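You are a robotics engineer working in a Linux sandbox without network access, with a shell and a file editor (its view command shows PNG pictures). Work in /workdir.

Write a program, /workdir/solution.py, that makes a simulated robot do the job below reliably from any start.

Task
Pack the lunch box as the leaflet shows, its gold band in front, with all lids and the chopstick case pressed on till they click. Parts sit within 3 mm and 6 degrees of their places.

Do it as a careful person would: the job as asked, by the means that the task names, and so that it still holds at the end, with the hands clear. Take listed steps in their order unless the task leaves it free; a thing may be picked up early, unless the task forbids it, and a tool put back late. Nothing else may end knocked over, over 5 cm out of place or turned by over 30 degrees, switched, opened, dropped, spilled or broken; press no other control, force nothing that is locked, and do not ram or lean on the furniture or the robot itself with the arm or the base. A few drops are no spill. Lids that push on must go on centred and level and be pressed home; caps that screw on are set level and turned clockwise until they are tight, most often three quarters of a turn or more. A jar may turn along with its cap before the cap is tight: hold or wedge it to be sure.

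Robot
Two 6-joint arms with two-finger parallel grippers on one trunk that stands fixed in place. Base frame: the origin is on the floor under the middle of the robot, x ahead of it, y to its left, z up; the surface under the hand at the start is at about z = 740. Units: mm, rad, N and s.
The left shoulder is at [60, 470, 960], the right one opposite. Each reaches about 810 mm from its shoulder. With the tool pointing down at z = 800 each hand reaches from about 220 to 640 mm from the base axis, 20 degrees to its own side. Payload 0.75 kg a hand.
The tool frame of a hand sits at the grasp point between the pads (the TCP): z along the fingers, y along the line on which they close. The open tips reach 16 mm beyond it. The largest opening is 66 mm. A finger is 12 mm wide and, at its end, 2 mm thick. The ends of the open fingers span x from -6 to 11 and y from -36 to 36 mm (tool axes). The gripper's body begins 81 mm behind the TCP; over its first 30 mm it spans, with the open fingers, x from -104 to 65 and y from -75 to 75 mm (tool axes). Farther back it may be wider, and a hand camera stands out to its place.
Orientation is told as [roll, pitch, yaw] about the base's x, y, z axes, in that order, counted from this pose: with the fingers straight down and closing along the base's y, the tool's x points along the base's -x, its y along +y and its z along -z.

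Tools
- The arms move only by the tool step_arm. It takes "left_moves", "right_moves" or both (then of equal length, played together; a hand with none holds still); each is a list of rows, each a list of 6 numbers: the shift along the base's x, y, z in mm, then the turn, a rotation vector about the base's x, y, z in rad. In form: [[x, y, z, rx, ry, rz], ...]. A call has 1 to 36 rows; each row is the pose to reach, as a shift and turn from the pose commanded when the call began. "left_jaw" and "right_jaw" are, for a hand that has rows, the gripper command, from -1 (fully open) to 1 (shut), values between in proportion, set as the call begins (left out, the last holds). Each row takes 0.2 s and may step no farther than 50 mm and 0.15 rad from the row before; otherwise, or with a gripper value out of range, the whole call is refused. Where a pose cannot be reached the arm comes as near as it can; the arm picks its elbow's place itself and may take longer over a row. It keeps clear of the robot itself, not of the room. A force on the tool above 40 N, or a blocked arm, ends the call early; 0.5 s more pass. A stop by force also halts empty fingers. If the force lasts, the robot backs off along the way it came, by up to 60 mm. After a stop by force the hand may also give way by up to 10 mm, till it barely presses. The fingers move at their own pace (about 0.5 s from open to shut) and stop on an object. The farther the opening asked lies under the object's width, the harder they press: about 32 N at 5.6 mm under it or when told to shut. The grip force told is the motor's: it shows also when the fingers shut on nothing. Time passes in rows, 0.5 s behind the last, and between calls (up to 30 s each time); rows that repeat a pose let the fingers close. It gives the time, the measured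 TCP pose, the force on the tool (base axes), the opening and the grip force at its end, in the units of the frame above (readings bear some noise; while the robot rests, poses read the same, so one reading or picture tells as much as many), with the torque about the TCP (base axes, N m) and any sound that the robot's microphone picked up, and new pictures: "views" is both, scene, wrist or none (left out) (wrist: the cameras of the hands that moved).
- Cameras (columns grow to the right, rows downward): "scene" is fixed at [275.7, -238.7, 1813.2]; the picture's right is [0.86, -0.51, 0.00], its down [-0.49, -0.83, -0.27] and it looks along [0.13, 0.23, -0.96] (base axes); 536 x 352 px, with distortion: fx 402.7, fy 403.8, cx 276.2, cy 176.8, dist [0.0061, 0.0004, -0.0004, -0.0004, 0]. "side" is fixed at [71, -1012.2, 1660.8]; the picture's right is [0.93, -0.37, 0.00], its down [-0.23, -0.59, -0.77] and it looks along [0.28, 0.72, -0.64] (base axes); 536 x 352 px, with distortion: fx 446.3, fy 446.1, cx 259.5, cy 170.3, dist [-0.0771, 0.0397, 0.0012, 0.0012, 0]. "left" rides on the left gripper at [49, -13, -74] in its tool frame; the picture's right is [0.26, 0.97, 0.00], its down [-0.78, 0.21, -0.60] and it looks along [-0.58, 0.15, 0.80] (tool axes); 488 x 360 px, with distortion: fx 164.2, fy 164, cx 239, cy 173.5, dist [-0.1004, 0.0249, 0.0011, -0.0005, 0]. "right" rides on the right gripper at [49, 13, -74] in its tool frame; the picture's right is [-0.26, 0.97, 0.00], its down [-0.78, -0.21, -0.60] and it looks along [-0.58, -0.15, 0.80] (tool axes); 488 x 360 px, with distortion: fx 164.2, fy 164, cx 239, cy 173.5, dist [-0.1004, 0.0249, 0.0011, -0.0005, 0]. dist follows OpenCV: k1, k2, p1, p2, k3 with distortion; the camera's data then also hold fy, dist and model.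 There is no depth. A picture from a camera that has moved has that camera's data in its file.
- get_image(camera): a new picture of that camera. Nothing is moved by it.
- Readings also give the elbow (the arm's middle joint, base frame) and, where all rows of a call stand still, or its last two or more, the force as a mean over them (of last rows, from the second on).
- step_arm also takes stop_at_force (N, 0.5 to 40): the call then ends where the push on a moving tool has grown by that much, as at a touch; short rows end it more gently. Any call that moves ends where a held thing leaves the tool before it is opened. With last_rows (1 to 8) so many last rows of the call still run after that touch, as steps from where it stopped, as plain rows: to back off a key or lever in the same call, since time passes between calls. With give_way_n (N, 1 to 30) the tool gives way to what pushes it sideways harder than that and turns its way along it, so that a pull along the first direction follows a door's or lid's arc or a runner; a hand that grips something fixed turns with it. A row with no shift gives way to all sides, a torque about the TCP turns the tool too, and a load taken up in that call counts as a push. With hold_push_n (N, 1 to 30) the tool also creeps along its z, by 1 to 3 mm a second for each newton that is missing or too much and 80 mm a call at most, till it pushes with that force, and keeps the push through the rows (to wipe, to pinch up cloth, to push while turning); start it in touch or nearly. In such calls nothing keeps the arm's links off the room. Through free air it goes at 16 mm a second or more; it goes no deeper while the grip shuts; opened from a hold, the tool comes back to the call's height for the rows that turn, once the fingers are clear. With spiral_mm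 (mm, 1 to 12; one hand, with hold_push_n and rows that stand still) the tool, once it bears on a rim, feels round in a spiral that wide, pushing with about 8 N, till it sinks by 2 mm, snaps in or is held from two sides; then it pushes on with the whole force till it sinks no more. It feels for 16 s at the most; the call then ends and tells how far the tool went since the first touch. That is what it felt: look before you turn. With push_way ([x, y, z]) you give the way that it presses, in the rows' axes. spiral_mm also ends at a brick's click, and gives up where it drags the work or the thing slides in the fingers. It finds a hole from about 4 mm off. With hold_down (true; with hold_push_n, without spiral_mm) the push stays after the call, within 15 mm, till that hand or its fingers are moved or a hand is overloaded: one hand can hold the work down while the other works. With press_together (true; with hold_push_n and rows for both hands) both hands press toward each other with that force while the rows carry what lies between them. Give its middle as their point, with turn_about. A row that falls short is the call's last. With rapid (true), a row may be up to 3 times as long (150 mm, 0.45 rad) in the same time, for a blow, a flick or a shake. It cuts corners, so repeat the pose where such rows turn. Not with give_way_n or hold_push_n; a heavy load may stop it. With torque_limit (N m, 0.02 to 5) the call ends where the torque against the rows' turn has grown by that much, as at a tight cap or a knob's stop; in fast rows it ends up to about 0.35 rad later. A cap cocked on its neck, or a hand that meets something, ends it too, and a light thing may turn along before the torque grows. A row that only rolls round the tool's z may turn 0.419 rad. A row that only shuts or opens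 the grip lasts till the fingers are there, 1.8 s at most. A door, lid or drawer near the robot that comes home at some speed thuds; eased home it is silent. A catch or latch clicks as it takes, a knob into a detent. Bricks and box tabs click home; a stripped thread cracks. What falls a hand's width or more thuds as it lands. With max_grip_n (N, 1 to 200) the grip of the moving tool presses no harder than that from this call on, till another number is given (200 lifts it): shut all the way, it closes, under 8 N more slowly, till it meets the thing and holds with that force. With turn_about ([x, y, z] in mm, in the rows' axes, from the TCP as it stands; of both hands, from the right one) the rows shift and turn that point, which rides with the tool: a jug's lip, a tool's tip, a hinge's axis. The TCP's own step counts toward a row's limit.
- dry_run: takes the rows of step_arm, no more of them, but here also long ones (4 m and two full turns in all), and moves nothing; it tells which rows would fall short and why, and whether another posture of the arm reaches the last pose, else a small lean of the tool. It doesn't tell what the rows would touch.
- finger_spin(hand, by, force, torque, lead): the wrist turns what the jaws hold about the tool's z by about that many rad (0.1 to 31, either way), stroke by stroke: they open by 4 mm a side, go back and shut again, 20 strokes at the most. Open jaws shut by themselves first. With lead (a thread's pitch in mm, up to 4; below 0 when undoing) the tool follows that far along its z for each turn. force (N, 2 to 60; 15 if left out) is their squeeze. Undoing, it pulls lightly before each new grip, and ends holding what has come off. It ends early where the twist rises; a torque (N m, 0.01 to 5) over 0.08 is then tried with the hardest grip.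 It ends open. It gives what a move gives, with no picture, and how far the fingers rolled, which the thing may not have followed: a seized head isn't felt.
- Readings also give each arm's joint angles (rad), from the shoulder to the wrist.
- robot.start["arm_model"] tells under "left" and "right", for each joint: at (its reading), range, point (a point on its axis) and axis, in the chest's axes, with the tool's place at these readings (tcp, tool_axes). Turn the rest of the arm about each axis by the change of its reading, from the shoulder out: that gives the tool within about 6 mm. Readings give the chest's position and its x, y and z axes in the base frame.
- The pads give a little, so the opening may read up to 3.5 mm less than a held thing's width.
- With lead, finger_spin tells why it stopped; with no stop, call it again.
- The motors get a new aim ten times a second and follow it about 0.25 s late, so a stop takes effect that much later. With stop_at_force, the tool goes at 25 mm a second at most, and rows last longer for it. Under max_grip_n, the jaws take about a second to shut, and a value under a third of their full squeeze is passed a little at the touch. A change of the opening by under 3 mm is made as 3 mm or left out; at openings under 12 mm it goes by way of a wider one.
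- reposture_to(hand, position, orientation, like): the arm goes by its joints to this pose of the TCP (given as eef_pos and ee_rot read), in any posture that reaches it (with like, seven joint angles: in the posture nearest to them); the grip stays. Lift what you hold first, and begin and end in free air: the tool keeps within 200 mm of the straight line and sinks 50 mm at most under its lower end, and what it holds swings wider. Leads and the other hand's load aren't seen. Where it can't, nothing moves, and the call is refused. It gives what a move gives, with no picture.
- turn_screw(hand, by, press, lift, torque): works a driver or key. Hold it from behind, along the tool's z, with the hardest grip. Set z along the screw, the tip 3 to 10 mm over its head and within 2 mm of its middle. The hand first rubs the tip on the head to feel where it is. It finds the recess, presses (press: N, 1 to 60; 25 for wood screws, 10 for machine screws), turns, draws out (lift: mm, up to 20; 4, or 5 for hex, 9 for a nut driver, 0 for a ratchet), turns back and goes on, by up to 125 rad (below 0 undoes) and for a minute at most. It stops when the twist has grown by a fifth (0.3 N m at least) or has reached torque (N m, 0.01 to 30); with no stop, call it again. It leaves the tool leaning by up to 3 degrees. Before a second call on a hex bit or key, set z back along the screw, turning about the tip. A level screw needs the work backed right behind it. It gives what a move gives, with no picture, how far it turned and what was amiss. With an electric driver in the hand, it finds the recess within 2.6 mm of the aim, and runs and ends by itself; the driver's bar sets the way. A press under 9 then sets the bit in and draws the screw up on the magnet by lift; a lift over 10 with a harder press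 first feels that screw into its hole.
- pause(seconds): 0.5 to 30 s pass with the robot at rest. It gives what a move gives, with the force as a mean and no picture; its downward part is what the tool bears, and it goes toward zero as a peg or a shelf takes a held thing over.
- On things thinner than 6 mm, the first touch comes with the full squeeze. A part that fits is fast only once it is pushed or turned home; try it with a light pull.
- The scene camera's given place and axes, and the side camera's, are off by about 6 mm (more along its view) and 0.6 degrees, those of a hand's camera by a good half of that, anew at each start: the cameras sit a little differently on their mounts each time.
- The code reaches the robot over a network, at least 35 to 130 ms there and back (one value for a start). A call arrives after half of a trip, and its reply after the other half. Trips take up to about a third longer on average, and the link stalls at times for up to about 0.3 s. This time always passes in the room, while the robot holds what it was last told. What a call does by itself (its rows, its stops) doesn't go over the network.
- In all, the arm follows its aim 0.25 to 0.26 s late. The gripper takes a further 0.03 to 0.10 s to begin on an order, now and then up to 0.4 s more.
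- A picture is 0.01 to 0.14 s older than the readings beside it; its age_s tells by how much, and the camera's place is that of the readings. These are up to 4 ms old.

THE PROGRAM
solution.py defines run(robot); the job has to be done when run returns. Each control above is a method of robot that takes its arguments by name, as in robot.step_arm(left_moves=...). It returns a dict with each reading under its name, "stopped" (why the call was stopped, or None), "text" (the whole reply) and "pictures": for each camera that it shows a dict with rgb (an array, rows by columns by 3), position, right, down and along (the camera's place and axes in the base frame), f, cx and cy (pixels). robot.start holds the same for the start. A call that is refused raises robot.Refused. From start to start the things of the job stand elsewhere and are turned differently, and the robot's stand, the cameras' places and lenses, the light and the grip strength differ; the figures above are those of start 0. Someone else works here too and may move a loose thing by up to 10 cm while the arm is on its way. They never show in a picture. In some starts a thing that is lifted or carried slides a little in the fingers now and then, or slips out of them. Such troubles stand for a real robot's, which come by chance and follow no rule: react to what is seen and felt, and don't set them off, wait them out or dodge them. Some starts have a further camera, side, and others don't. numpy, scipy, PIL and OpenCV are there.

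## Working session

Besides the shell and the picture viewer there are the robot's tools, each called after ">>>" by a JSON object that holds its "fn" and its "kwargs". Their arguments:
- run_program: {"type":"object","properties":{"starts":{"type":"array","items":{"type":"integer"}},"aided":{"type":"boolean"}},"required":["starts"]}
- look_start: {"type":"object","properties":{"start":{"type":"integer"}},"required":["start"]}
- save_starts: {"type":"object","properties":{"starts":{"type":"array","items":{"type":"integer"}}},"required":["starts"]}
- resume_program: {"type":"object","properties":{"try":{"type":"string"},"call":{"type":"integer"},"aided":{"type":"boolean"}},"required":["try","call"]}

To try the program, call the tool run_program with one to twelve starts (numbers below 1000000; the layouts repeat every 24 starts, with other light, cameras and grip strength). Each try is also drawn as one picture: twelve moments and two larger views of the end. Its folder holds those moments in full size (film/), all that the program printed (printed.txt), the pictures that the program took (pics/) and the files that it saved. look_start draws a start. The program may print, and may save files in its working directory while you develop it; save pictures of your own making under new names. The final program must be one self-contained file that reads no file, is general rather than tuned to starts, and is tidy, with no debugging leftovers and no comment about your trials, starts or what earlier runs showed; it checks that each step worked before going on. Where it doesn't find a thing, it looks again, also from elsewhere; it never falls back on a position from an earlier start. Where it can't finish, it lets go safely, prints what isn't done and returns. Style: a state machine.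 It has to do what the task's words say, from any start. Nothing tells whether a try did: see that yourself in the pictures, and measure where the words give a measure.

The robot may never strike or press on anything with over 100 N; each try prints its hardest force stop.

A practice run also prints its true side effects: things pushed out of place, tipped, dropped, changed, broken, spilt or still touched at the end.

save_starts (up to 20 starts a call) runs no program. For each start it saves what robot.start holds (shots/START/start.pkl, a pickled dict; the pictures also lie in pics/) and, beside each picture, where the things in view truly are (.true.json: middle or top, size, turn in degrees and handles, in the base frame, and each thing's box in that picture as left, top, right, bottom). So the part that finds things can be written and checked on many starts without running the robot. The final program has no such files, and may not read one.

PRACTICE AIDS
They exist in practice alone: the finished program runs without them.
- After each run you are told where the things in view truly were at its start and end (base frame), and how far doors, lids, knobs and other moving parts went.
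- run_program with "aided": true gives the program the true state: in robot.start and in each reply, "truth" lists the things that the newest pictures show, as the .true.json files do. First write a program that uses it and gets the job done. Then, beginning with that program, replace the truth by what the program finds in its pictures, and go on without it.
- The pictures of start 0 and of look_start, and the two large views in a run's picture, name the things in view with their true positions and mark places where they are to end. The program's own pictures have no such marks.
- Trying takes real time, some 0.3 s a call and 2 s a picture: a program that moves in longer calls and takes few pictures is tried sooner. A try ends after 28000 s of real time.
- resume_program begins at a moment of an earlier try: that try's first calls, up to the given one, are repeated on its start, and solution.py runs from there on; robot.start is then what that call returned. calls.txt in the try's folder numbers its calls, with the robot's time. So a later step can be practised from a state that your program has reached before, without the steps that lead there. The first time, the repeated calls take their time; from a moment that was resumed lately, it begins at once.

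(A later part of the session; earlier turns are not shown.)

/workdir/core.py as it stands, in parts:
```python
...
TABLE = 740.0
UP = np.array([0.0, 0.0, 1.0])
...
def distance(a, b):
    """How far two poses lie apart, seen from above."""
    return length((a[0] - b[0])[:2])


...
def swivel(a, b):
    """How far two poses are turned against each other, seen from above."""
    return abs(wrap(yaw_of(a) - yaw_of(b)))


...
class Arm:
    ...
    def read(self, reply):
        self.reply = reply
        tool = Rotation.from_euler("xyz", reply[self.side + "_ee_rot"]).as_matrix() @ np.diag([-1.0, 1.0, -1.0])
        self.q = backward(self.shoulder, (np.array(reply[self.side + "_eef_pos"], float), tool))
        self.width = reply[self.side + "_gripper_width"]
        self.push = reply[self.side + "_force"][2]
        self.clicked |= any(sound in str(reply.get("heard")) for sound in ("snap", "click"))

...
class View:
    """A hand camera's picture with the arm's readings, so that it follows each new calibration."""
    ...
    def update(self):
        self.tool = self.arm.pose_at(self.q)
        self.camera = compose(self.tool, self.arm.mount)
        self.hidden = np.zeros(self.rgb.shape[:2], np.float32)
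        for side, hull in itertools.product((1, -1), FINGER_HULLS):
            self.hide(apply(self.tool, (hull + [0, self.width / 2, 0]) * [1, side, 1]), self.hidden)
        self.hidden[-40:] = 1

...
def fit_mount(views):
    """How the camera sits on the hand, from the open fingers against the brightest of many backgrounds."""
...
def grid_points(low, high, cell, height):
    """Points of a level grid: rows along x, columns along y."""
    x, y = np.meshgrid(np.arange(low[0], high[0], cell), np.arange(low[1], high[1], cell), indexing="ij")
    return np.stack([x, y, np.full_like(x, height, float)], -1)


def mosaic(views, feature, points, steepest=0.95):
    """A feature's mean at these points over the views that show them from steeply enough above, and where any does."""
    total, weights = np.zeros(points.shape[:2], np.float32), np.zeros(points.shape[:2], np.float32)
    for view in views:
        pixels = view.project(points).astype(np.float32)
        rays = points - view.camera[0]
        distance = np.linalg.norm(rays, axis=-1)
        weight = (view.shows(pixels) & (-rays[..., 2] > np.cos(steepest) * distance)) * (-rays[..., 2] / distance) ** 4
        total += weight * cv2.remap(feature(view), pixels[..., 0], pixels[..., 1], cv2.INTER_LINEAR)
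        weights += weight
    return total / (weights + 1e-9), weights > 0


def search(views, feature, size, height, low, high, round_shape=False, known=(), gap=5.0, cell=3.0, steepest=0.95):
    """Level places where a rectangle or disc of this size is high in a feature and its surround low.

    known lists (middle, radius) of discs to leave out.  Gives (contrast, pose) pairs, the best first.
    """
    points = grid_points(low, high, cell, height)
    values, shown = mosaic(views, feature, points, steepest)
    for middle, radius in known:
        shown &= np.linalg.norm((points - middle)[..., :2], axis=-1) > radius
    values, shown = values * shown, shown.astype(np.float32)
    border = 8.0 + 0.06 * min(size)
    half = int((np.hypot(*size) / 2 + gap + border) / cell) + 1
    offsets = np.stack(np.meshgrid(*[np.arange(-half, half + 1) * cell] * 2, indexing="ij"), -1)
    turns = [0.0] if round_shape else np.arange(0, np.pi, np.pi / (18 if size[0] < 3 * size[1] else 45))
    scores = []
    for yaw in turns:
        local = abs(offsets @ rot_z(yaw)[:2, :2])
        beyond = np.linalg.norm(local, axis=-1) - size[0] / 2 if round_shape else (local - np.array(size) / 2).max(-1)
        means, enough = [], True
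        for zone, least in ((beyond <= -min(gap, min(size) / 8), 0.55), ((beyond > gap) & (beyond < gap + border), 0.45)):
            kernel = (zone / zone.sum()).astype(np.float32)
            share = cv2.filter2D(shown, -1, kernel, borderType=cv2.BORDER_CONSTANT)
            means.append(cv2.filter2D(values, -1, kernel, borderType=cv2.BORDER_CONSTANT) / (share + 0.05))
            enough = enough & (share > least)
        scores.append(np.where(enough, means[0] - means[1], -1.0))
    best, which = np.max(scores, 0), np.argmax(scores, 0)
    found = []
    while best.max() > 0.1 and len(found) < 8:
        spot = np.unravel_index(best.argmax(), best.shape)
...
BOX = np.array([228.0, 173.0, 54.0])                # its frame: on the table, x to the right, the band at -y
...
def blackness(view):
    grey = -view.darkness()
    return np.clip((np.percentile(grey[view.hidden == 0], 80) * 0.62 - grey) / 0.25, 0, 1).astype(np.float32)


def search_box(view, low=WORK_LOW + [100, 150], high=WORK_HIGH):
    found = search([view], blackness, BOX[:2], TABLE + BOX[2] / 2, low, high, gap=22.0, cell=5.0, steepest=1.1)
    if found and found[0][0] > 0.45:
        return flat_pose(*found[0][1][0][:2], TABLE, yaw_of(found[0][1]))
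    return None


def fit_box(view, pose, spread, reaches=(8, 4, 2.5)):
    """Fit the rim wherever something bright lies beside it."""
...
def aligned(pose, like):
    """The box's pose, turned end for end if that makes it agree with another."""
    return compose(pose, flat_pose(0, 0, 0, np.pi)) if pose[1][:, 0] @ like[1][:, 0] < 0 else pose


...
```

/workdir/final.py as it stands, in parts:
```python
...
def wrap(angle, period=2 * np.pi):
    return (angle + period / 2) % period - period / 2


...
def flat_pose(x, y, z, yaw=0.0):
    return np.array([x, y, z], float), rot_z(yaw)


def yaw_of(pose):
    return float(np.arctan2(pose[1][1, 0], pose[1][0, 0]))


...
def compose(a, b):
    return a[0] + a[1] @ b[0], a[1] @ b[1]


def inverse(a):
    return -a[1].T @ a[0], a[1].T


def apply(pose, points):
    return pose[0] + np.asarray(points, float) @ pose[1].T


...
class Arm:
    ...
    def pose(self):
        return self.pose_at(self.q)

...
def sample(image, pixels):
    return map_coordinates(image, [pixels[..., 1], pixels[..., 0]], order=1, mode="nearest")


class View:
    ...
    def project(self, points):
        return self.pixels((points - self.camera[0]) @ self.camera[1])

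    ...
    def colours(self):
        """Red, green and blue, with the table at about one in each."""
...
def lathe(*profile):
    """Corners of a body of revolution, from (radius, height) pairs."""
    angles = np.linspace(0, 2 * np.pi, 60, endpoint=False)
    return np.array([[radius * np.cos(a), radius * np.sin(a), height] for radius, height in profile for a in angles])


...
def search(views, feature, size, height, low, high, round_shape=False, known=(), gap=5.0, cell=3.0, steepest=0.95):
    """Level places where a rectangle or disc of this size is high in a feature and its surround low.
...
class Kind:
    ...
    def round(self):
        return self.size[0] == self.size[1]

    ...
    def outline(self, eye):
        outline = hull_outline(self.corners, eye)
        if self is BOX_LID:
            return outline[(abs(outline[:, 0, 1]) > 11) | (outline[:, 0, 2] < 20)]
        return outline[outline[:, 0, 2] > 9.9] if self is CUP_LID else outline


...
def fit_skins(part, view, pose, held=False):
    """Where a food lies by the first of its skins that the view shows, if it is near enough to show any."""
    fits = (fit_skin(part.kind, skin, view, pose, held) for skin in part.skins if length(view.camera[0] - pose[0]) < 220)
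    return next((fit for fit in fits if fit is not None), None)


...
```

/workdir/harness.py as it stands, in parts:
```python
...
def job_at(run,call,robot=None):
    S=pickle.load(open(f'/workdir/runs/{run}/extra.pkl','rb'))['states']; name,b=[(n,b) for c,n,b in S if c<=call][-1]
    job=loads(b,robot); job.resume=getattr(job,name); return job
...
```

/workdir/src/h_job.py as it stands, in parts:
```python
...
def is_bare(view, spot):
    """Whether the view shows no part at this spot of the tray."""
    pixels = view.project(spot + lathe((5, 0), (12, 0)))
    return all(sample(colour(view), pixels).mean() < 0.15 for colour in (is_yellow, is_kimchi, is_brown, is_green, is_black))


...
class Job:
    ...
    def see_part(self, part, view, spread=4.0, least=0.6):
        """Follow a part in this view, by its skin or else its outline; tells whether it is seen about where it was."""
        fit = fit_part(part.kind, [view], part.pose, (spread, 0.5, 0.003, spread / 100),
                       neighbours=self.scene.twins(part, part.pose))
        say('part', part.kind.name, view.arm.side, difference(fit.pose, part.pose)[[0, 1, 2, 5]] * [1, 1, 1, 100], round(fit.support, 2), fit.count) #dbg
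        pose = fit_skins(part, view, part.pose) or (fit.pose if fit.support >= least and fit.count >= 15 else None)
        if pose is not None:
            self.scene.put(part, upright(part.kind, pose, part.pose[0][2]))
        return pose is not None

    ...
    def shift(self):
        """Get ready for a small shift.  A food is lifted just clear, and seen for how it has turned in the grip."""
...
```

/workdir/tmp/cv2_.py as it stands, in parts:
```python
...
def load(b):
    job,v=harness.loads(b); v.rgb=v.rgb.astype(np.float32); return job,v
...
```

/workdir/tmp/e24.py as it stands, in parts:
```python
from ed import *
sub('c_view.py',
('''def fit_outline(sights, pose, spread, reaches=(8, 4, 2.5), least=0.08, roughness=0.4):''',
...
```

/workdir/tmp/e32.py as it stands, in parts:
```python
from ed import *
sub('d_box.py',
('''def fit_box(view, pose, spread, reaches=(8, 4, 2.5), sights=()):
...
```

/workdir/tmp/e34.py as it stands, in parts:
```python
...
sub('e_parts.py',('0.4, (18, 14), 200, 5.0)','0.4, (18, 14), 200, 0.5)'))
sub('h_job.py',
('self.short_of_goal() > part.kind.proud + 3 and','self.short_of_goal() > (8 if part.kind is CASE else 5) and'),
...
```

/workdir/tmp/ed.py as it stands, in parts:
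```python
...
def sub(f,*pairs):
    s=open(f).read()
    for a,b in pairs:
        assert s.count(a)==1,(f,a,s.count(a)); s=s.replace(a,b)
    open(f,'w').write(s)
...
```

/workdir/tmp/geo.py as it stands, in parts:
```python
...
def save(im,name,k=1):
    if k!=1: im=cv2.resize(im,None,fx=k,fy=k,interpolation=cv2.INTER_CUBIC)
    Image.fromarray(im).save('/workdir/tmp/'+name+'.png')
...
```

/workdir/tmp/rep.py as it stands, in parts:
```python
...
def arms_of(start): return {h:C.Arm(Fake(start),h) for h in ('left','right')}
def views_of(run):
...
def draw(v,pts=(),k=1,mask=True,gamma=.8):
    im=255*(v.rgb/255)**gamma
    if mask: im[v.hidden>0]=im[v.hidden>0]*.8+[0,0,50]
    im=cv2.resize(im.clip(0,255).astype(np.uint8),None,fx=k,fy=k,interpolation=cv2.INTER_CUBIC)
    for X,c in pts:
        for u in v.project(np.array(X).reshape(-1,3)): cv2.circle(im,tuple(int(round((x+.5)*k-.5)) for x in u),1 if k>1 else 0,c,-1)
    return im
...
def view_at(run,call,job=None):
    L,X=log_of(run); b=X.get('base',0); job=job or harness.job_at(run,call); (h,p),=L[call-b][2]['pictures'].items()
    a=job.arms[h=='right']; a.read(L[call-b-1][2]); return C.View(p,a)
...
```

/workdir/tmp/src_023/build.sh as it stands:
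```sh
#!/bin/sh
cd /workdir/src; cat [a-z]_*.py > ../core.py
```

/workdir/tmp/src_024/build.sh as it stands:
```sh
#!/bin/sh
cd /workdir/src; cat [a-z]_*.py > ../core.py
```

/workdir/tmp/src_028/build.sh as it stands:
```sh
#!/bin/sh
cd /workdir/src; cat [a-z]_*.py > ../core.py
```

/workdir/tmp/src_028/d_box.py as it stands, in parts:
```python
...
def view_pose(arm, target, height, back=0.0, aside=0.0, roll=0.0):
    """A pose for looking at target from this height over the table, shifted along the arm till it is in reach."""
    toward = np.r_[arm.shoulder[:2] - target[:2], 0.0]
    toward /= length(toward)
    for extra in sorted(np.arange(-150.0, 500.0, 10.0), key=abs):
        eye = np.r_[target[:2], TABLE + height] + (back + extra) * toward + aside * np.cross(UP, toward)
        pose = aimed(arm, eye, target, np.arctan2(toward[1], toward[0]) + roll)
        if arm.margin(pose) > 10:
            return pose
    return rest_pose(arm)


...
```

```bash
cd /workdir/tmp && cat > q.py <<'P'
from rep import *
run='030_start13'
ims=[]
for call,spot in ((93,[338.9,366.2,744]),(96,[325.8,299.5,744])):
    job=harness.job_at(run,call); v=view_at(run,call,job); spot=np.array(spot)
    px=v.project(spot+C.lathe((5,0),(12,0)))
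    print([round(float(C.sample(c(v),px).mean()),2) for c in (C.is_yellow,C.is_kimchi,C.is_brown,C.is_green,C.is_black)], [C.sample(c,px).mean() for c in v.colours()])
    ims.append(draw(v,[(spot+C.lathe((12,0)),(0,255,0))]))
save(np.hstack(ims),'a')
P
python q.py
```

```text
[0.0, 0.0, 0.0, 0.0, 0.47] [np.float32(0.5405005), np.float32(0.52206665), np.float32(0.5141826)]
[0.0, 0.0, 0.0, 0.0, 0.38] [np.float32(0.55108654), np.float32(0.5352038), np.float32(0.5315007)]
```

View /workdir/tmp/a.png

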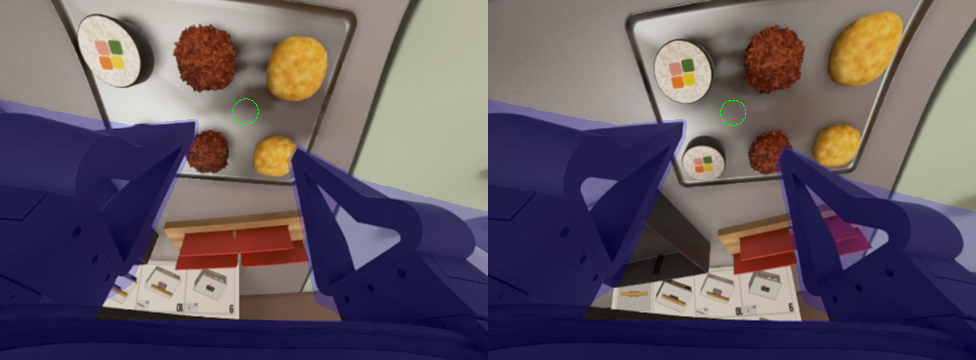

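```bash
cd /workdir/tmp && python - <<'P'
from ed import *
sub('h_job.py',
('''    return all(sample(colour(view), pixels).mean() < 0.15 for colour in (is_yellow, is_kimchi, is_brown, is_green, is_black))
''','''    return (sample(view.colours().max(0), pixels).min() > 0.25
            and all(sample(colour(view), pixels).mean() < 0.15 for colour in (is_yellow, is_kimchi, is_brown, is_green)))
'''))
sub('d_box.py',
('''    """A pose for looking at target from this height over the table, shifted along the arm till it is in reach."""
''','''    """A pose for looking at target from this height over the table, shifted till it is in reach."""
'''),
('''    for extra in sorted(np.arange(-150.0, 500.0, 10.0), key=abs):
        eye = np.r_[target[:2], TABLE + height] + (back + extra) * toward + aside * np.cross(UP, toward)
''','''    shifts = itertools.product(np.arange(-150.0, 500.0, 10.0), (0.0, 20.0, -20.0, 40.0, -40.0, 80.0, -80.0))
    for along, across in sorted(shifts, key=lambda shift: np.hypot(shift[0], 2 * shift[1])):
        eye = np.r_[target[:2], TABLE + height] + (back + along) * toward + (aside + across) * np.cross(UP, toward)
'''))
P
cd /workdir; sh src/build.sh; cd tmp; cat > q.py <<'P'
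from rep import *
import time
run='030_start13'
job=harness.job_at(run,132)
for a in job.arms:
  for tgt in ([225,51,740],[200,-100,740],[200,100,740],[190,300,740],[200,-300,740],[600,-400,740],[650,300,740]):
    o=[]
    for h,b in ((230,30),(160,0),(260,30)):
        t=time.time(); p=C.view_pose(a,np.array(tgt,float),h,b); eye=C.compose(p,a.mount)[0]
        o.append(f"{np.round(eye-tgt)} {time.time()-t:.2f}")
    print(a.side,tgt,*o)
P
python q.py
```

```text
left [225, 51, 740] [  8.  35. 230.] 0.00 [  7. -19. 160.] 0.00 [-11.  28. 260.] 0.00
left [200, -100, 740] [ 61.  87. 230.] 0.03 [ 63.  77. 160.] 0.03 [-17.  68. 260.] 0.00
left [200, 100, 740] [ 33. -30. 230.] 0.01 [ 33. -30. 160.] 0.01 [-11.  28. 260.] 0.00
left [190, 300, 740] [ 40. -20. 230.] 0.01 [ 40. -20. 160.] 0.01 [-18.  24. 260.] 0.00
left [200, -300, 740] [ 41. 221. 230.] 0.05 [ 45. 201. 160.] 0.04 [-38. 207. 260.] 0.04
left [600, -400, 740] [-206.  331.  230.] 0.06 [-195.  314.  160.] 0.07 [-211.  340.  260.] 0.06
left [650, 300, 740] [-77.  22. 230.] 0.00 [-58.  17. 160.] 0.01 [-86.  25. 260.] 0.01
right [225, 51, 740] [ 29. -41. 230.] 0.01 [ 32. -31. 160.] 0.01 [-12. -38. 260.] 0.00
right [200, -100, 740] [ 30. -33. 230.] 0.01 [ 40.  49. 160.] 0.01 [-11. -28. 260.] 0.00
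right [200, 100, 740] [ 61. -87. 230.] 0.03 [ 66. -68. 160.] 0.03 [-14. -58. 260.] 0.00
right [190, 300, 740] [  34. -685.  346.] 0.09 [  49. -191.  160.] 0.05 [ -33. -197.  260.] 0.03
right [200, -300, 740] [ 35.  10. 230.] 0.01 [ 28.   3. 160.] 0.00 [-19. -23. 260.] 0.00
right [600, -400, 740] [-30.  -4. 230.] 0.00 [-20.  -3. 160.] 0.00 [-30.  -4. 260.] 0.00
right [650, 300, 740] [-207. -270.  230.] 0.06 [-189. -246.  160.] 0.05 [-213. -278.  260.] 0.06
```

>>> {"fn": "run_program", "kwargs": {"starts": [13,14,15,16], "aided": true}}

```text
start 13: the program ran to its end; ended at 1719 s after 1083 calls; force stops 0; side effects: none; picture: runs/031_start13/film.png
truly, at the start (base frame, mm): lunch box middle [470.0, 73.0, 767.0], turned -83.0 degrees; long divider middle [564.0, 338.0, 767.0], turned -87.0 degrees; short divider middle [516.0, 336.0, 767.0], turned -87.0 degrees; small croquette middle [308.0, 409.0, 757.0], turned -101.0 degrees; small croquette middle [387.0, 393.0, 757.0], turned -101.0 degrees; chicken bite middle [295.0, 341.0, 760.0], turned -101.0 degrees; chicken bite middle [373.0, 325.0, 760.0], turned -101.0 degrees; rice roll slice middle [282.0, 275.0, 755.0], turned -101.0 degrees; rice roll slice middle [360.0, 260.0, 755.0], turned -101.0 degrees; kimchi cup middle [313.0, 103.0, 754.0], turned 123.0 degrees; kimchi cup middle [226.0, 52.0, 754.0], turned 98.0 degrees; cup lid middle [315.0, 21.0, 745.0], turned -104.0 degrees; cup lid middle [254.0, -90.0, 745.0], turned -86.0 degrees; lunch box lid middle [485.0, -224.0, 757.0], turned 83.0 degrees; chopstick case middle [283.0, -248.0, 749.0], turned -124.0 degrees; steel food tray middle [334.0, 334.0, 745.0], turned -101.0 degrees
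truly, at the end (base frame, mm): lunch box middle [302.0, 32.0, 767.0], turned -89.0 degrees; long divider middle [302.0, 32.0, 767.0], turned -89.0 degrees; short divider middle [302.0, 32.0, 767.0], turned 1.0 degrees; small croquette middle [343.0, 62.0, 757.0], turned -90.0 degrees; small croquette middle [342.0, 115.0, 757.0], turned -89.0 degrees; chicken bite middle [345.0, 2.0, 760.0], turned -89.0 degrees; chicken bite middle [346.0, -49.0, 760.0], turned -90.0 degrees; rice roll slice middle [257.0, 113.0, 755.0], turned -89.0 degrees; rice roll slice middle [259.0, 61.0, 755.0], turned -89.0 degrees; kimchi cup middle [259.0, 0.0, 758.0], turned 153.0 degrees; kimchi cup middle [262.0, -50.0, 758.0], turned -155.0 degrees; cup lid middle [259.0, 1.0, 772.0], turned -62.0 degrees; cup lid middle [262.0, -50.0, 771.0], turned 8.0 degrees; lunch box lid middle [302.0, 32.0, 804.0], turned 91.0 degrees; chopstick case middle [302.0, 32.0, 824.0], turned -89.0 degrees; pizza box left lid wing middle [312.0, -477.0, 741.0], turned to 0.0 degrees (shut 90.0, open 0.0)
truly, parts that move: pizza box left lid wing turns from 90 (shut) to 0 (open) degrees: 0 at the start, 0 to 0 on the way, 0 at the end; pizza box lid flap turns from 90 (shut) to 0 (open) degrees: 0 at the start, 0 to 0 on the way, 0 at the end

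start 14: the program ran to its end; ended at 132 s after 72 calls; force stops 0; side effects: none; picture: runs/031_start14/film.png
truly, at the start (base frame, mm): lunch box middle [436.0, 22.0, 767.0], turned -86.0 degrees; long divider middle [538.0, 286.0, 767.0], turned -86.0 degrees; short divider middle [490.0, 283.0, 767.0], turned -86.0 degrees; small croquette middle [316.0, 353.0, 757.0], turned -98.0 degrees; small croquette middle [395.0, 341.0, 757.0], turned -98.0 degrees; chicken bite middle [307.0, 284.0, 760.0], turned -98.0 degrees; chicken bite middle [386.0, 272.0, 760.0], turned -98.0 degrees; rice roll slice middle [297.0, 218.0, 755.0], turned -98.0 degrees; rice roll slice middle [376.0, 206.0, 755.0], turned -98.0 degrees; kimchi cup middle [288.0, 125.0, 754.0], turned 90.0 degrees; kimchi cup middle [224.0, 97.0, 754.0], turned -167.0 degrees; cup lid middle [274.0, 20.0, 745.0], turned -71.0 degrees; cup lid middle [287.0, -108.0, 745.0], turned 94.0 degrees; lunch box lid middle [545.0, -258.0, 757.0], turned -94.0 degrees; chopstick case middle [412.0, -278.0, 749.0], turned -94.0 degrees; divider holder middle [514.0, 285.0, 747.0], turned -86.0 degrees
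truly, at the end (base frame, mm): lunch box middle [436.0, 22.0, 767.0], turned -86.0 degrees; long divider middle [538.0, 286.0, 767.0], turned -86.0 degrees; short divider middle [490.0, 283.0, 767.0], turned -86.0 degrees; small croquette middle [316.0, 353.0, 757.0], turned -98.0 degrees; small croquette middle [395.0, 341.0, 757.0], turned -98.0 degrees; chicken bite middle [307.0, 284.0, 760.0], turned -98.0 degrees; chicken bite middle [386.0, 272.0, 760.0], turned -98.0 degrees; rice roll slice middle [297.0, 218.0, 755.0], turned -98.0 degrees; rice roll slice middle [376.0, 206.0, 755.0], turned -98.0 degrees; kimchi cup middle [288.0, 125.0, 754.0], turned 90.0 degrees; kimchi cup middle [224.0, 97.0, 754.0], turned -167.0 degrees; cup lid middle [274.0, 20.0, 745.0], turned -71.0 degrees; cup lid middle [287.0, -108.0, 745.0], turned 94.0 degrees; lunch box lid middle [545.0, -258.0, 757.0], turned -94.0 degrees; chopstick case middle [412.0, -278.0, 749.0], turned -94.0 degrees; pizza box left lid wing middle [312.0, -527.0, 741.0], turned to 0.0 degrees (shut 90.0, open 0.0)
truly, parts that move: pizza box left lid wing turns from 90 (shut) to 0 (open) degrees: 0 at the start, 0 to 0 on the way, 0 at the end
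Giving up: the arms cannot be calibrated on the box.
Not done: the long divider is not packed.
Not done: the short divider is not packed.
Not done: the croquette is not packed.
Not done: the croquette is not packed.
Not done: the chicken bite is not packed.
Not done: the chicken bite is not packed.
Not done: the rice roll is not packed.
Not done: the rice roll is not packed.
Not done: the kimchi cup is not packed.
Not done: the kimchi cup is not packed.
Not done: the cup lid is not packed.
Not done: the cup lid is not packed.
Not done: the box lid is not packed.
Not done: the chopstick case is not packed.

start 15: the program ran to its end; ended at 1886 s after 1144 calls; force stops 0; side effects: none; picture: runs/031_start15/film.png
truly, at the start (base frame, mm): lunch box middle [448.0, -80.0, 767.0], turned -90.0 degrees; long divider middle [535.0, 184.0, 767.0], turned -87.0 degrees; short divider middle [487.0, 182.0, 767.0], turned -87.0 degrees; small croquette middle [300.0, 230.0, 757.0], turned -88.0 degrees; small croquette middle [380.0, 233.0, 757.0], turned -88.0 degrees; chicken bite middle [303.0, 161.0, 760.0], turned -88.0 degrees; chicken bite middle [383.0, 164.0, 760.0], turned -88.0 degrees; rice roll slice middle [306.0, 94.0, 755.0], turned -88.0 degrees; rice roll slice middle [386.0, 97.0, 755.0], turned -88.0 degrees; kimchi cup middle [247.0, -334.0, 754.0], turned 101.0 degrees; kimchi cup middle [279.0, -19.0, 754.0], turned 65.0 degrees; cup lid middle [251.0, -126.0, 745.0], turned -111.0 degrees; cup lid middle [252.0, -227.0, 745.0], turned -58.0 degrees; lunch box lid middle [475.0, -363.0, 757.0], turned -88.0 degrees; chopstick case middle [337.0, -357.0, 749.0], turned -90.0 degrees; steel food tray middle [343.0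, 163.0, 745.0], turned -88.0 degrees
truly, at the end (base frame, mm): lunch box middle [305.0, -73.0, 767.0], turned -90.0 degrees; long divider middle [306.0, -73.0, 767.0], turned -90.0 degrees; short divider middle [305.0, -74.0, 767.0], turned 0.0 degrees; small croquette middle [347.0, 9.0, 757.0], turned -90.0 degrees; small croquette middle [348.0, -43.0, 757.0], turned -86.0 degrees; chicken bite middle [347.0, -103.0, 760.0], turned -87.0 degrees; chicken bite middle [347.0, -156.0, 760.0], turned -89.0 degrees; rice roll slice middle [263.0, -42.0, 755.0], turned -90.0 degrees; rice roll slice middle [264.0, 9.0, 755.0], turned -90.0 degrees; kimchi cup middle [263.0, -103.0, 758.0], turned -169.0 degrees; kimchi cup middle [264.0, -155.0, 758.0], turned 155.0 degrees; cup lid middle [264.0, -155.0, 771.0], turned 9.0 degrees; cup lid middle [263.0, -103.0, 772.0], turned 32.0 degrees; lunch box lid middle [305.0, -73.0, 804.0], turned -90.0 degrees; chopstick case middle [305.0, -73.0, 824.0], turned -90.0 degrees; pizza box lid flap middle [408.0, -529.0, 741.0], turned to 0.0 degrees (shut 90.0, open 0.0)
truly, parts that move: pizza box lid flap turns from 90 (shut) to 0 (open) degrees: 0 at the start, 0 to 0 on the way, 0 at the end

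start 16: the program ran to its end; ended at 477 s after 286 calls; force stops 0; side effects: none; picture: runs/031_start16/film.png
truly, at the start (base frame, mm): lunch box middle [430.0, -135.0, 767.0], turned -93.0 degrees; long divider middle [530.0, 159.0, 767.0], turned -81.0 degrees; short divider middle [482.0, 151.0, 767.0], turned -81.0 degrees; small croquette middle [267.0, 224.0, 757.0], turned -86.0 degrees; small croquette middle [347.0, 230.0, 757.0], turned -86.0 degrees; chicken bite middle [272.0, 156.0, 760.0], turned -86.0 degrees; chicken bite middle [352.0, 161.0, 760.0], turned -86.0 degrees; rice roll slice middle [277.0, 89.0, 755.0], turned -86.0 degrees; rice roll slice middle [357.0, 94.0, 755.0], turned -86.0 degrees; kimchi cup middle [595.0, -75.0, 754.0], turned 36.0 degrees; kimchi cup middle [278.0, -391.0, 754.0], turned -142.0 degrees; cup lid middle [272.0, -161.0, 745.0], turned -99.0 degrees; cup lid middle [253.0, -266.0, 745.0], turned -109.0 degrees; lunch box lid middle [487.0, -415.0, 757.0], turned -100.0 degrees; chopstick case middle [341.0, -423.0, 749.0], turned -88.0 degrees; steel food tray middle [312.0, 159.0, 745.0], turned -86.0 degrees
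truly, at the end (base frame, mm): lunch box middle [296.0, -90.0, 767.0], turned -90.0 degrees; long divider middle [530.0, 159.0, 767.0], turned -81.0 degrees; short divider middle [482.0, 151.0, 767.0], turned -81.0 degrees; small croquette middle [267.0, 224.0, 757.0], turned -86.0 degrees; small croquette middle [347.0, 230.0, 757.0], turned -86.0 degrees; chicken bite middle [272.0, 156.0, 760.0], turned -86.0 degrees; chicken bite middle [352.0, 161.0, 760.0], turned -86.0 degrees; rice roll slice middle [277.0, 89.0, 755.0], turned -86.0 degrees; rice roll slice middle [357.0, 94.0, 755.0], turned -86.0 degrees; kimchi cup middle [595.0, -75.0, 754.0], turned 36.0 degrees; kimchi cup middle [278.0, -391.0, 754.0], turned -142.0 degrees; cup lid middle [434.0, -375.0, 756.0], turned -84.0 degrees; cup lid middle [444.0, -319.0, 756.0], turned -88.0 degrees; lunch box lid middle [487.0, -415.0, 757.0], turned -100.0 degrees; chopstick case middle [341.0, -423.0, 749.0], turned -88.0 degrees; pizza box lid flap middle [408.0, -579.0, 741.0], turned to 0.0 degrees (shut 90.0, open 0.0)
truly, parts that move: pizza box lid flap turns from 90 (shut) to 0 (open) degrees: 0 at the start, 0 to 0 on the way, 0 at the end
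Giving up: the long divider does not get to its place.
Not done: the long divider is not packed.
Not done: the short divider is not packed.
Not done: the croquette is not packed.
Not done: the croquette is not packed.
Not done: the chicken bite is not packed.
Not done: the chicken bite is not packed.
Not done: the rice roll is not packed.
Not done: the rice roll is not packed.
Not done: the kimchi cup is not packed.
Not done: the kimchi cup is not packed.
Not done: the cup lid is not packed.
Not done: the cup lid is not packed.
Not done: the box lid is not packed.
Not done: the chopstick case is not packed.
```

```bash
cd /workdir/tmp && python sm.py 031_start13 031_start14 031_start15 031_start16
```

```text
== 031_start13
[291 525s] STATE search_part long divider
[743 1237s] PLACED kimchi cup [-1.5  0.8  0. ] 1.5 False is 1.7 mm and 0 degrees off its place
[755 1260s] STATE shift kimchi cup
[927 1496s] PLACED cup lid [-1.5  1.3  0. ] 179.8 True is 2.0 mm and 0 degrees off its place
[938 1516s] STATE shift cup lid
chick 0.3/0 | chick 0.4/-1 | chops 0.0/0 | croqu 1.1/0 | croqu 1.4/-1 | cup 0.9z26 | cup 1.3z27 | kimch 0.9z4 | kimch 1.5z4 | long 0.0/0 | lunch 0.0/0 | rice 0.8/0 | rice 1.4/0 | short 0.0/0
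== 031_start14
[70 126s] FAILED the arms cannot be calibrated on the box
chick 293.1/-12 | chick 337.4/-12 | chops 301.0/-8 | croqu 247.2/-12 | croqu 292.2/-12 | cup 121.5z0 | cup 126.0z0 | kimch 173.9z0 | kimch 203.3z0 | long 283.0/0 | lunch 300.5/-8 | rice 106.3/-12 | rice 148.8/-12 | short 266.5/0
== 031_start15
[370 659s] STATE search_part croquette
[420 742s] PLACED croquette [ 1.6 -1.4  0. ] 0.6 False is 2.1 mm and 1 degrees off its place
[434 770s] STATE shift croquette
[494 863s] PLACED croquette [ 1.5 -0.6  0. ] 0.1 False is 1.7 mm and 0 degrees off its place
[504 882s] STATE shift croquette
[650 1124s] PLACED chicken bite [ 0.4 -1.6  0. ] 2.3 False is 1.7 mm and 2 degrees off its place
[663 1150s] STATE shift chicken bite
[681 1173s] PLACED chicken bite [1.7 1.  0. ] 0.1 False is 2.0 mm and 0 degrees off its place
[691 1191s] STATE shift chicken bite
chick 0.6/3 | chick 1.5/1 | chops 0.0/0 | croqu 0.6/0 | croqu 0.9/4 | cup 0.6z27 | cup 1.3z26 | kimch 0.6z4 | kimch 1.3z4 | long 1.0/0 | lunch 0.0/0 | rice 0.6/0 | rice 1.3/0 | short 1.0/0
== 031_start16
[215 399s] STATE search_part long divider
[221 406s] STATE search_part long divider
[227 412s] STATE search_part long divider
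[233 418s] STATE search_part long divider
[239 425s] STATE search_part long divider
[245 431s] STATE search_part long divider
[251 437s] STATE search_part long divider
[257 444s] STATE search_part long divider
[263 450s] STATE search_part long divider
[269 456s] STATE search_part long divider
[275 463s] STATE search_part long divider
[281 469s] STATE search_part long divider
[284 472s] FAILED the long divider does not get to its place
chick 281.8/4 | chick 284.3/4 | chops 336.0/2 | croqu 238.7/4 | croqu 243.2/4 | cup 240.7z11 | cup 271.8z11 | divid 322.7/9 | kimch 220.8z0 | kimch 344.3z0 | long 341.7/9 | lunch 377.0/-10 | rice 100.2/4 | rice 145.5/4 | short 304.4/9
```

```bash
cd /workdir && grep -v "nudge\|sink" runs/031_start16/dbg.txt | cut -c1-150 | awk -F'[][ ]' '$2>=205 && $2<=228'; grep -B8 "STATE search_part" runs/031_start13/dbg.txt | cut -c1-150;  grep -B6 "STATE search_part" runs/031_start15/dbg.txt | cut -c1-150; cd tmp; cat > q.py <<'P'
from rep import *
L,A,V=views_of('031_start14')
print(len(V))
ims=[cv2.resize(draw(v,mask=False),None,fx=.5,fy=.5,interpolation=cv2.INTER_AREA) for v in V[2:]]
while len(ims)%6: ims.append(ims[0]*0)
save(np.vstack([np.hstack(ims[i:i+6]) for i in range(0,len(ims),6)]),'a')
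P
python q.py
```

```text
[210 391s] level left -0.33 [265.  -31.1 744. ]
[212 395s] STATE next_step 
[212 395s] STATE approach long divider
[212 395s]   short False 340.26837483307054 0.15909132425400818
[212 395s] plan left 1.9 [20.  0. 35.] 5.0 True
[215 399s] part long divider left [-0.7  1.1  0.  -0.4] 0.53 78
[215 399s] STATE search_part long divider
[218 402s] cand long divider 0.75 [533.6 165.  744. ] 0.95 146
[218 402s] STATE next_step long divider
[218 402s] STATE approach long divider
[218 402s]   short False 343.2018761469344 0.154019211383722
[218 402s] plan left 1.9 [20.  0. 35.] 5.0 True
[221 406s] part long divider left [-2.7 -0.9 -0.   0.1] 0.5 72
[221 406s] STATE search_part long divider
[224 409s] cand long divider 0.78 [533.8 165.  744. ] 0.95 143
[224 409s] STATE next_step long divider
[224 409s] STATE approach long divider
[224 409s]   short False 343.1023018768528 0.1543034962519938
[224 409s] plan left 1.9 [20.  0. 35.] 5.0 True
[227 412s] part long divider left [-2.8 -0.8 -0.   0.2] 0.49 71
[227 412s] STATE search_part long divider
[284 512s]   sink 6.0 [-1.7 -0.4 -4.5] [-1.2, -2.5, 9.8] 0.0
[285 513s]   sink 8.0 [-1.6 -0.3 -4.6] [0.7, -0.1, 15.9] 0.0
[285 513s] level right 0.43 [271.5 -27.3 744. ]
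[287 516s] STATE next_step 
[287 516s] STATE approach long divider
[287 516s]   short False 402.8746356267587 0.026513309499926585
[287 516s] plan left 1.2 [20.  0. 35.] 0.0 True
[291 525s] part long divider left [-0.5  0.9 -0.3  0. ] 0.57 103
[291 525s] STATE search_part long divider
[364 651s] plan left 6.3 [ 0.   0.  13.5] 0.0 True
[367 656s] part croquette left [ 1.2 -0.2 -0.   0. ] 1.0 57
[367 656s] part chicken bite left [ 0.8  0.2 -0.   0. ] 0.98 42
[367 656s] part chicken bite left [ 1.6  0.4 -0.  -0. ] 0.96 53
[367 656s] part rice roll left [2.6 0.5 0.1 0. ] 0.98 46
[370 659s] part croquette left [0. 0. 0. 0.] 0.0 0
[370 659s] STATE search_part croquette
23
```

View /workdir/tmp/a.png

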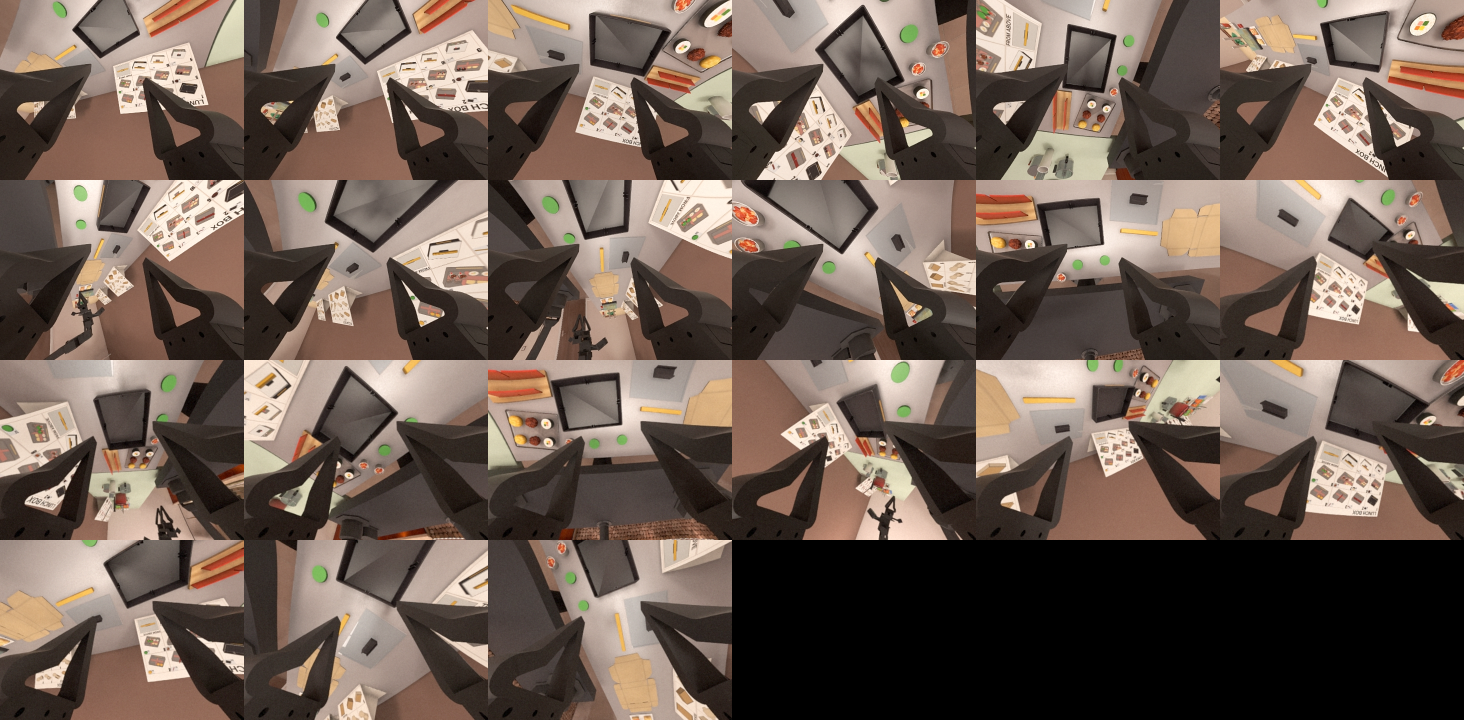

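```bash
cd /workdir/tmp; cat > q.py <<'P'
from rep import *
L,A,V=views_of('031_start14')
T=C.flat_pose(436,22,740,np.radians(-86))
for v in V[2:]:
    f=C.search([v], C.blackness, C.BOX[:2], C.TABLE + C.BOX[2] / 2, C.WORK_LOW+[100,150], C.WORK_HIGH, gap=22.0, cell=5.0, steepest=1.1)
    print(v.i,v.arm.side,[(round(c,2),np.round(p[0][:2]-T[0][:2]),round(np.degrees(C.wrap(C.yaw_of(p)-C.yaw_of(T),np.pi)))) for c,p in f[:2]])
v=view_at('031_start16',215); job=harness.job_at('031_start16',215); p=job.part or job.scene.parts[0]
p=job.scene.parts[0]
a=draw(v,[(C.apply(p.pose,p.kind.outline(C.apply(C.inverse(p.pose),v.camera[0]))[:,0])[::2],(0,255,0))],k=2,mask=False)[:480]
v=view_at('031_start15',370); job=harness.job_at('031_start15',370)
p=job.scene.parts[2]
b=draw(v,[(C.apply(p.pose,p.kind.corners),(0,255,0))],k=1)
print(v.camera[0]-p.pose[0],p.pose[0])
save(np.hstack([a,np.vstack([b,b*0])[:480]]),'a')
P
python q.py
```

```text
7 left [(0.46, array([ -1., -77.]), 86), (0.29, array([ 54., 263.]), -4)]
11 left [(0.49, array([  4., -67.]), 86), (0.37, array([-71.,  48.]), -4)]
14 left [(0.9, array([14., -2.]), -4), (0.4, array([134., 268.]), 86)]
17 left [(0.74, array([-1., 38.]), -84), (0.3, array([  4., -72.]), -4)]
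20 left [(0.75, array([-1., -7.]), 6), (0.36, array([-41., 128.]), 26)]
23 left [(0.63, array([ 19., -87.]), 86), (0.34, array([-106.,   58.]), 76)]
26 left [(0.95, array([ -1., -22.]), -4), (0.26, array([ 59., 118.]), -34)]
29 left [(0.5, array([  4., -72.]), -84), (0.39, array([14., 48.]), 76)]
32 left [(0.43, array([ -1., -72.]), 86), (0.23, array([ 139., -332.]), 56)]
35 left [(0.34, array([ 84., -27.]), -4), (0.23, array([  29., -302.]), 86)]
38 left [(0.46, array([-1., 58.]), 86), (0.26, array([  4., -62.]), 86)]
42 right [(0.91, array([ 9., 23.]), -4), (0.29, array([-81., 188.]), -4)]
45 right [(0.82, array([-1., 23.]), -4), (0.39, array([-81., 233.]), -4)]
48 right [(0.83, array([ 4., 13.]), -4), (0.32, array([-86., 223.]), -4)]
51 right [(0.45, array([-1., 83.]), 86), (0.26, array([-96., 198.]), -14)]
54 right [(0.91, array([-1., 18.]), -4), (0.41, array([124., 283.]), 86)]
57 right [(0.79, array([19., -7.]), -4), (0.53, array([ 14., 133.]), 86)]
60 right [(0.87, array([ 9., 23.]), -4), (0.21, array([-101.,  -42.]), 76)]
63 right [(0.82, array([19., 28.]), -4), (0.29, array([129.,  53.]), 86)]
66 right [(0.85, array([ 9., -2.]), 86), (0.23, array([ -26., -112.]), -24)]
69 right [(0.94, array([ 19., -12.]), -4), (0.17, array([129.,  -2.]), 86)]
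[  2.8   1.7 156.4] [375.1 236.7 744. ]
```

View /workdir/tmp/a.png

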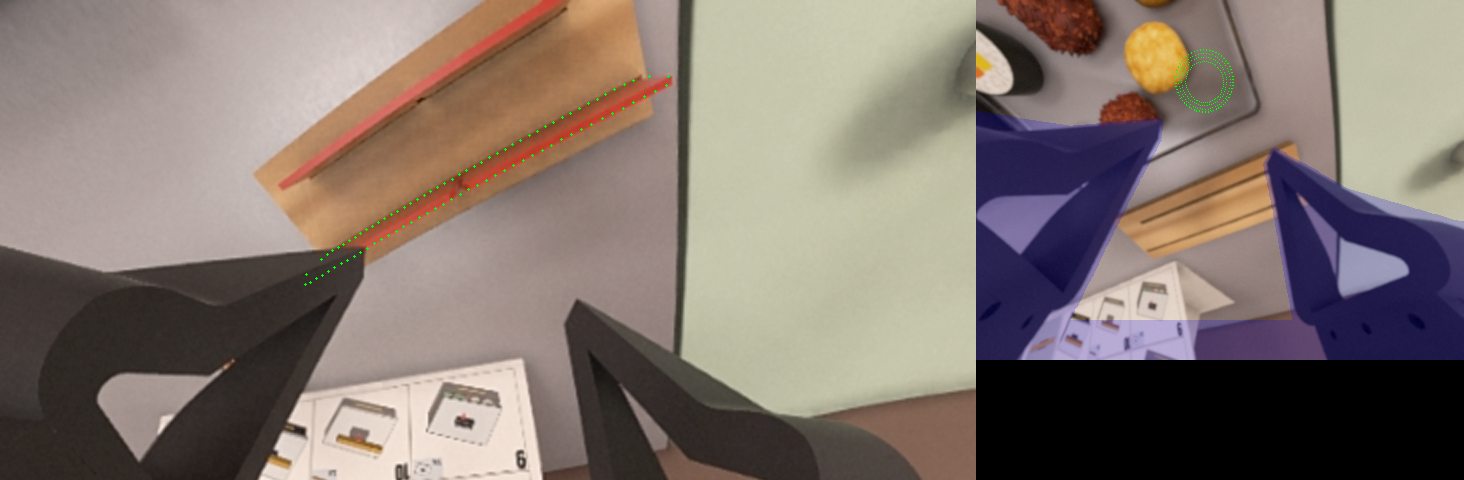

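```bash
cd /workdir/tmp; ls -d ../runs/*/ | sed 's/.*runs.//' | tr '\n' ' '; du -sh ../runs; df -h /workdir | tail -1; cat > mkcal.py <<'P'
"collect the survey pictures of one run per start"
from rep import *
import glob,os,re
seen={}
for d in sorted(glob.glob('/workdir/runs/0*_start*')):
    if os.path.exists(d+'/log.pkl') and os.path.exists(d+'/extra.pkl') and int(os.path.basename(d)[:3])>=12: seen.setdefault(int(d.split('start')[-1]),[]).append(d)
os.makedirs('cal',exist_ok=True)
for s,ds in sorted(seen.items()):
    if os.path.exists(f'cal/{s}.pkl'): continue
    for d in ds[::-1]:
        X=pickle.load(open(d+'/extra.pkl','rb'))
        if X.get('base',0): continue
        L=pickle.load(open(d+'/log.pkl','rb'))
        if 'truth' not in L[0][2]: continue
        n=next((c for c,name,_ in X.get('states',[]) if name!='survey'),len(L))
        pickle.dump(L[:n+1],open(f'cal/{s}.pkl','wb')); print(s,d,n); break
P
python mkcal.py
```

```text
004_start10/ 006_start58/ 008_start33/ 008_start9/ 010_start9/ 011_start0/ 011_start23/ 011_start9/ 012_start3/ 013_start3/ 014_start7/ 015_start7/ 016_start7/ 017_start7/ 018_start3/ 018_start7/ 019_start7/ 020_start7/ 021_start12/ 021_start7/ 022_start18/ 022_start7/ 023_start17/ 023_start18/ 024_start18/ 024_start5/ 024_start6/ 025_start1/ 025_start2/ 026_start1/ 027_start1/ 028_start11/ 028_start4/ 028_start8/ 029_start13/ 030_start13/ 031_start13/ 031_start14/ 031_start15/ 031_start16/ 3.0G	../runs
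/dev/vda        252G  5.4G   76G   7% /
1 /workdir/runs/025_start1 89
2 /workdir/runs/025_start2 89
3 /workdir/runs/012_start3 187
4 /workdir/runs/028_start4 89
5 /workdir/runs/024_start5 89
6 /workdir/runs/024_start6 89
7 /workdir/runs/022_start7 109
8 /workdir/runs/028_start8 109
11 /workdir/runs/028_start11 109
12 /workdir/runs/021_start12 89
13 /workdir/runs/031_start13 89
14 /workdir/runs/031_start14 70
15 /workdir/runs/031_start15 89
16 /workdir/runs/031_start16 89
17 /workdir/runs/023_start17 89
18 /workdir/runs/024_start18 89
```

```bash
cd /workdir/tmp; python - <<'P'
from ed import *
sub('c_view.py',
('''def search(views, feature, size, height, low, high, round_shape=False, known=(), gap=5.0, cell=3.0, steepest=0.95):
    """Level places where a rectangle or disc of this size is high in a feature and its surround low.

    known lists (middle, radius) of discs to leave out.  Gives (contrast, pose) pairs, the best first.
    """
    points = grid_points(low, high, cell, height)
    values, shown = mosaic(views, feature, points, steepest)
''','''def search(views, feature, size, height, low, high, round_shape=False, known=(), hollow=False):
    """Level places where a rectangle or disc of this size is high in a feature and its surround low.

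    Of a hollow one only the rim counts.  known lists (middle, radius) of discs to leave out.
    Gives (contrast, pose) pairs, the best first.
    """
    gap, cell, steepest = (26.0, 5.0, 1.1) if hollow else (5.0, 3.0, 0.95)
    points = grid_points(low, high, cell, height)
    values, shown = mosaic(views, feature, points, steepest)
'''),
('''np.pi / (18 if size[0] < 3 * size[1] else 45))''','''np.pi / (45 if hollow or size[0] > 3 * size[1] else 18))'''),
('''        means, enough = [], True
        for zone, least in ((beyond <= -min(gap, min(size) / 8), 0.55), ((beyond > gap) & (beyond < gap + border), 0.45)):
''','''        body = abs(beyond + 2) < 6 if hollow else beyond <= -min(gap, min(size) / 8)
        means, enough = [], True
        for zone, least in ((body, 0.55), ((beyond > gap) & (beyond < gap + border), 0.45)):
'''),
('''def mosaic(views, feature, points, steepest=0.95):''','''def mosaic(views, feature, points, steepest=0.95):'''))
sub('d_box.py',
('''    found = search([view], blackness, BOX[:2], TABLE + BOX[2] / 2, low, high, gap=22.0, cell=5.0, steepest=1.1)
''','''    """Where the view roughly shows the box, by its black walls: the floor may shine."""
    walls = cv2.dilate(blackness(view), np.ones((5, 5)))
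    found = search([view], lambda view: walls, BOX[:2], TABLE + BOX[2] / 2, low, high, hollow=True)
'''))
P
cd ..; cp core.py tmp/core_old.py; sh src/build.sh; cd tmp; cat > q.py <<'P'
from rep import *
import glob,time,core_old as O
def views(s):
    L=pickle.load(open(f'cal/{s}.pkl','rb')); A=arms_of(L[0][2]); V=[]
    for i,e in enumerate(L):
        r=e[2]
        if 'left_eef_pos' in r:
            for a in A.values(): a.read(r)
        if i:
          for c,p in (r.get('pictures') or {}).items():
            if c in A: v=C.View(p,A[c]); v.i=i; V.append(v)
    return L,A,V
if __name__=='__main__':
  for s in sorted(int(f[4:-4]) for f in glob.glob('cal/*.pkl')):
    L,A,V=views(s); b=[t for t in L[0][2]['truth'] if t['name']=='lunch box'][0]; T=C.flat_pose(*b['centre'][:2],740,np.radians(b['yaw']))
    for a in A.values(): a.mount=C.fit_mount([v for v in V[1:21] if v.arm is a])
    out=[]
    for M in (O,C):
        o='';t=time.time()
        for v in V[:21]:
            v.update(); g=M.search_box(v)
            if g is None: o+='.'; continue
            f=C.fit_box(v,C.aligned(g,T),[15, 15, 8, 0.06, 0.06, 0.1], (16, 10, 6, 4, 2.5))
            near=C.distance(g,T)<55 and C.swivel(C.aligned(g,T),T)<.25
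            o+=('#' if near else '!') if f.support>.75 and f.count>40 else ('n' if near else 'x')
        out.append(o+f' {time.time()-t:.0f}s')
    print(s,*out,flush=True)
P
python q.py
```

```text
1 ###xxx####x###x###### 3s ##################### 6s
2 #x#!!!#!!#x##x.###x## 3s ##################### 7s
3 xxnxx####.########### 3s ##n################## 7s
4 #x#.###x#xx###.###### 3s ##################### 7s
5 #x#xn####x.x#x.#n#.#x 3s ################n#### 7s
6 #########n#####n##### 3s #########n#####n##### 7s
7 #x#!#####x####.###### 3s ############n######## 7s
8 ##########x##nn####n# 3s #############nn####n# 7s
11 ###x######x########## 3s ###############!##### 6s
12 #######!#####xx###### 3s ##################### 7s
13 xx#######..########## 3s #################n### 7s
14 xxnx#x#!..x###x#nn#x# 3s ##n#############nn### 7s
15 #x#.xx#!#xx##!.###x## 3s ###############!##### 7s
16 ###!.x#!!x###x.#n#### 3s #####!##########n#### 7s
17 ###x######!##xx##x#x# 3s ##################### 7s
18 ############!xx#n#### 3s ################n#### 7s
```

```bash
cd /workdir/tmp; python - <<'P'
from ed import *
sub('h_job.py',
('''        pose = fit_skins(part, view, part.pose) or (fit.pose if fit.support >= least and fit.count >= 15 else None)
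''','''        clear = fit.count >= 15 and fit.support >= (0.4 if part.kind.slots else least)    # a divider's side mirrors
        pose = fit_skins(part, view, part.pose) or (fit.pose if clear else None)
'''))
P
cd ..; sh src/build.sh
```

```text
(no output)
```

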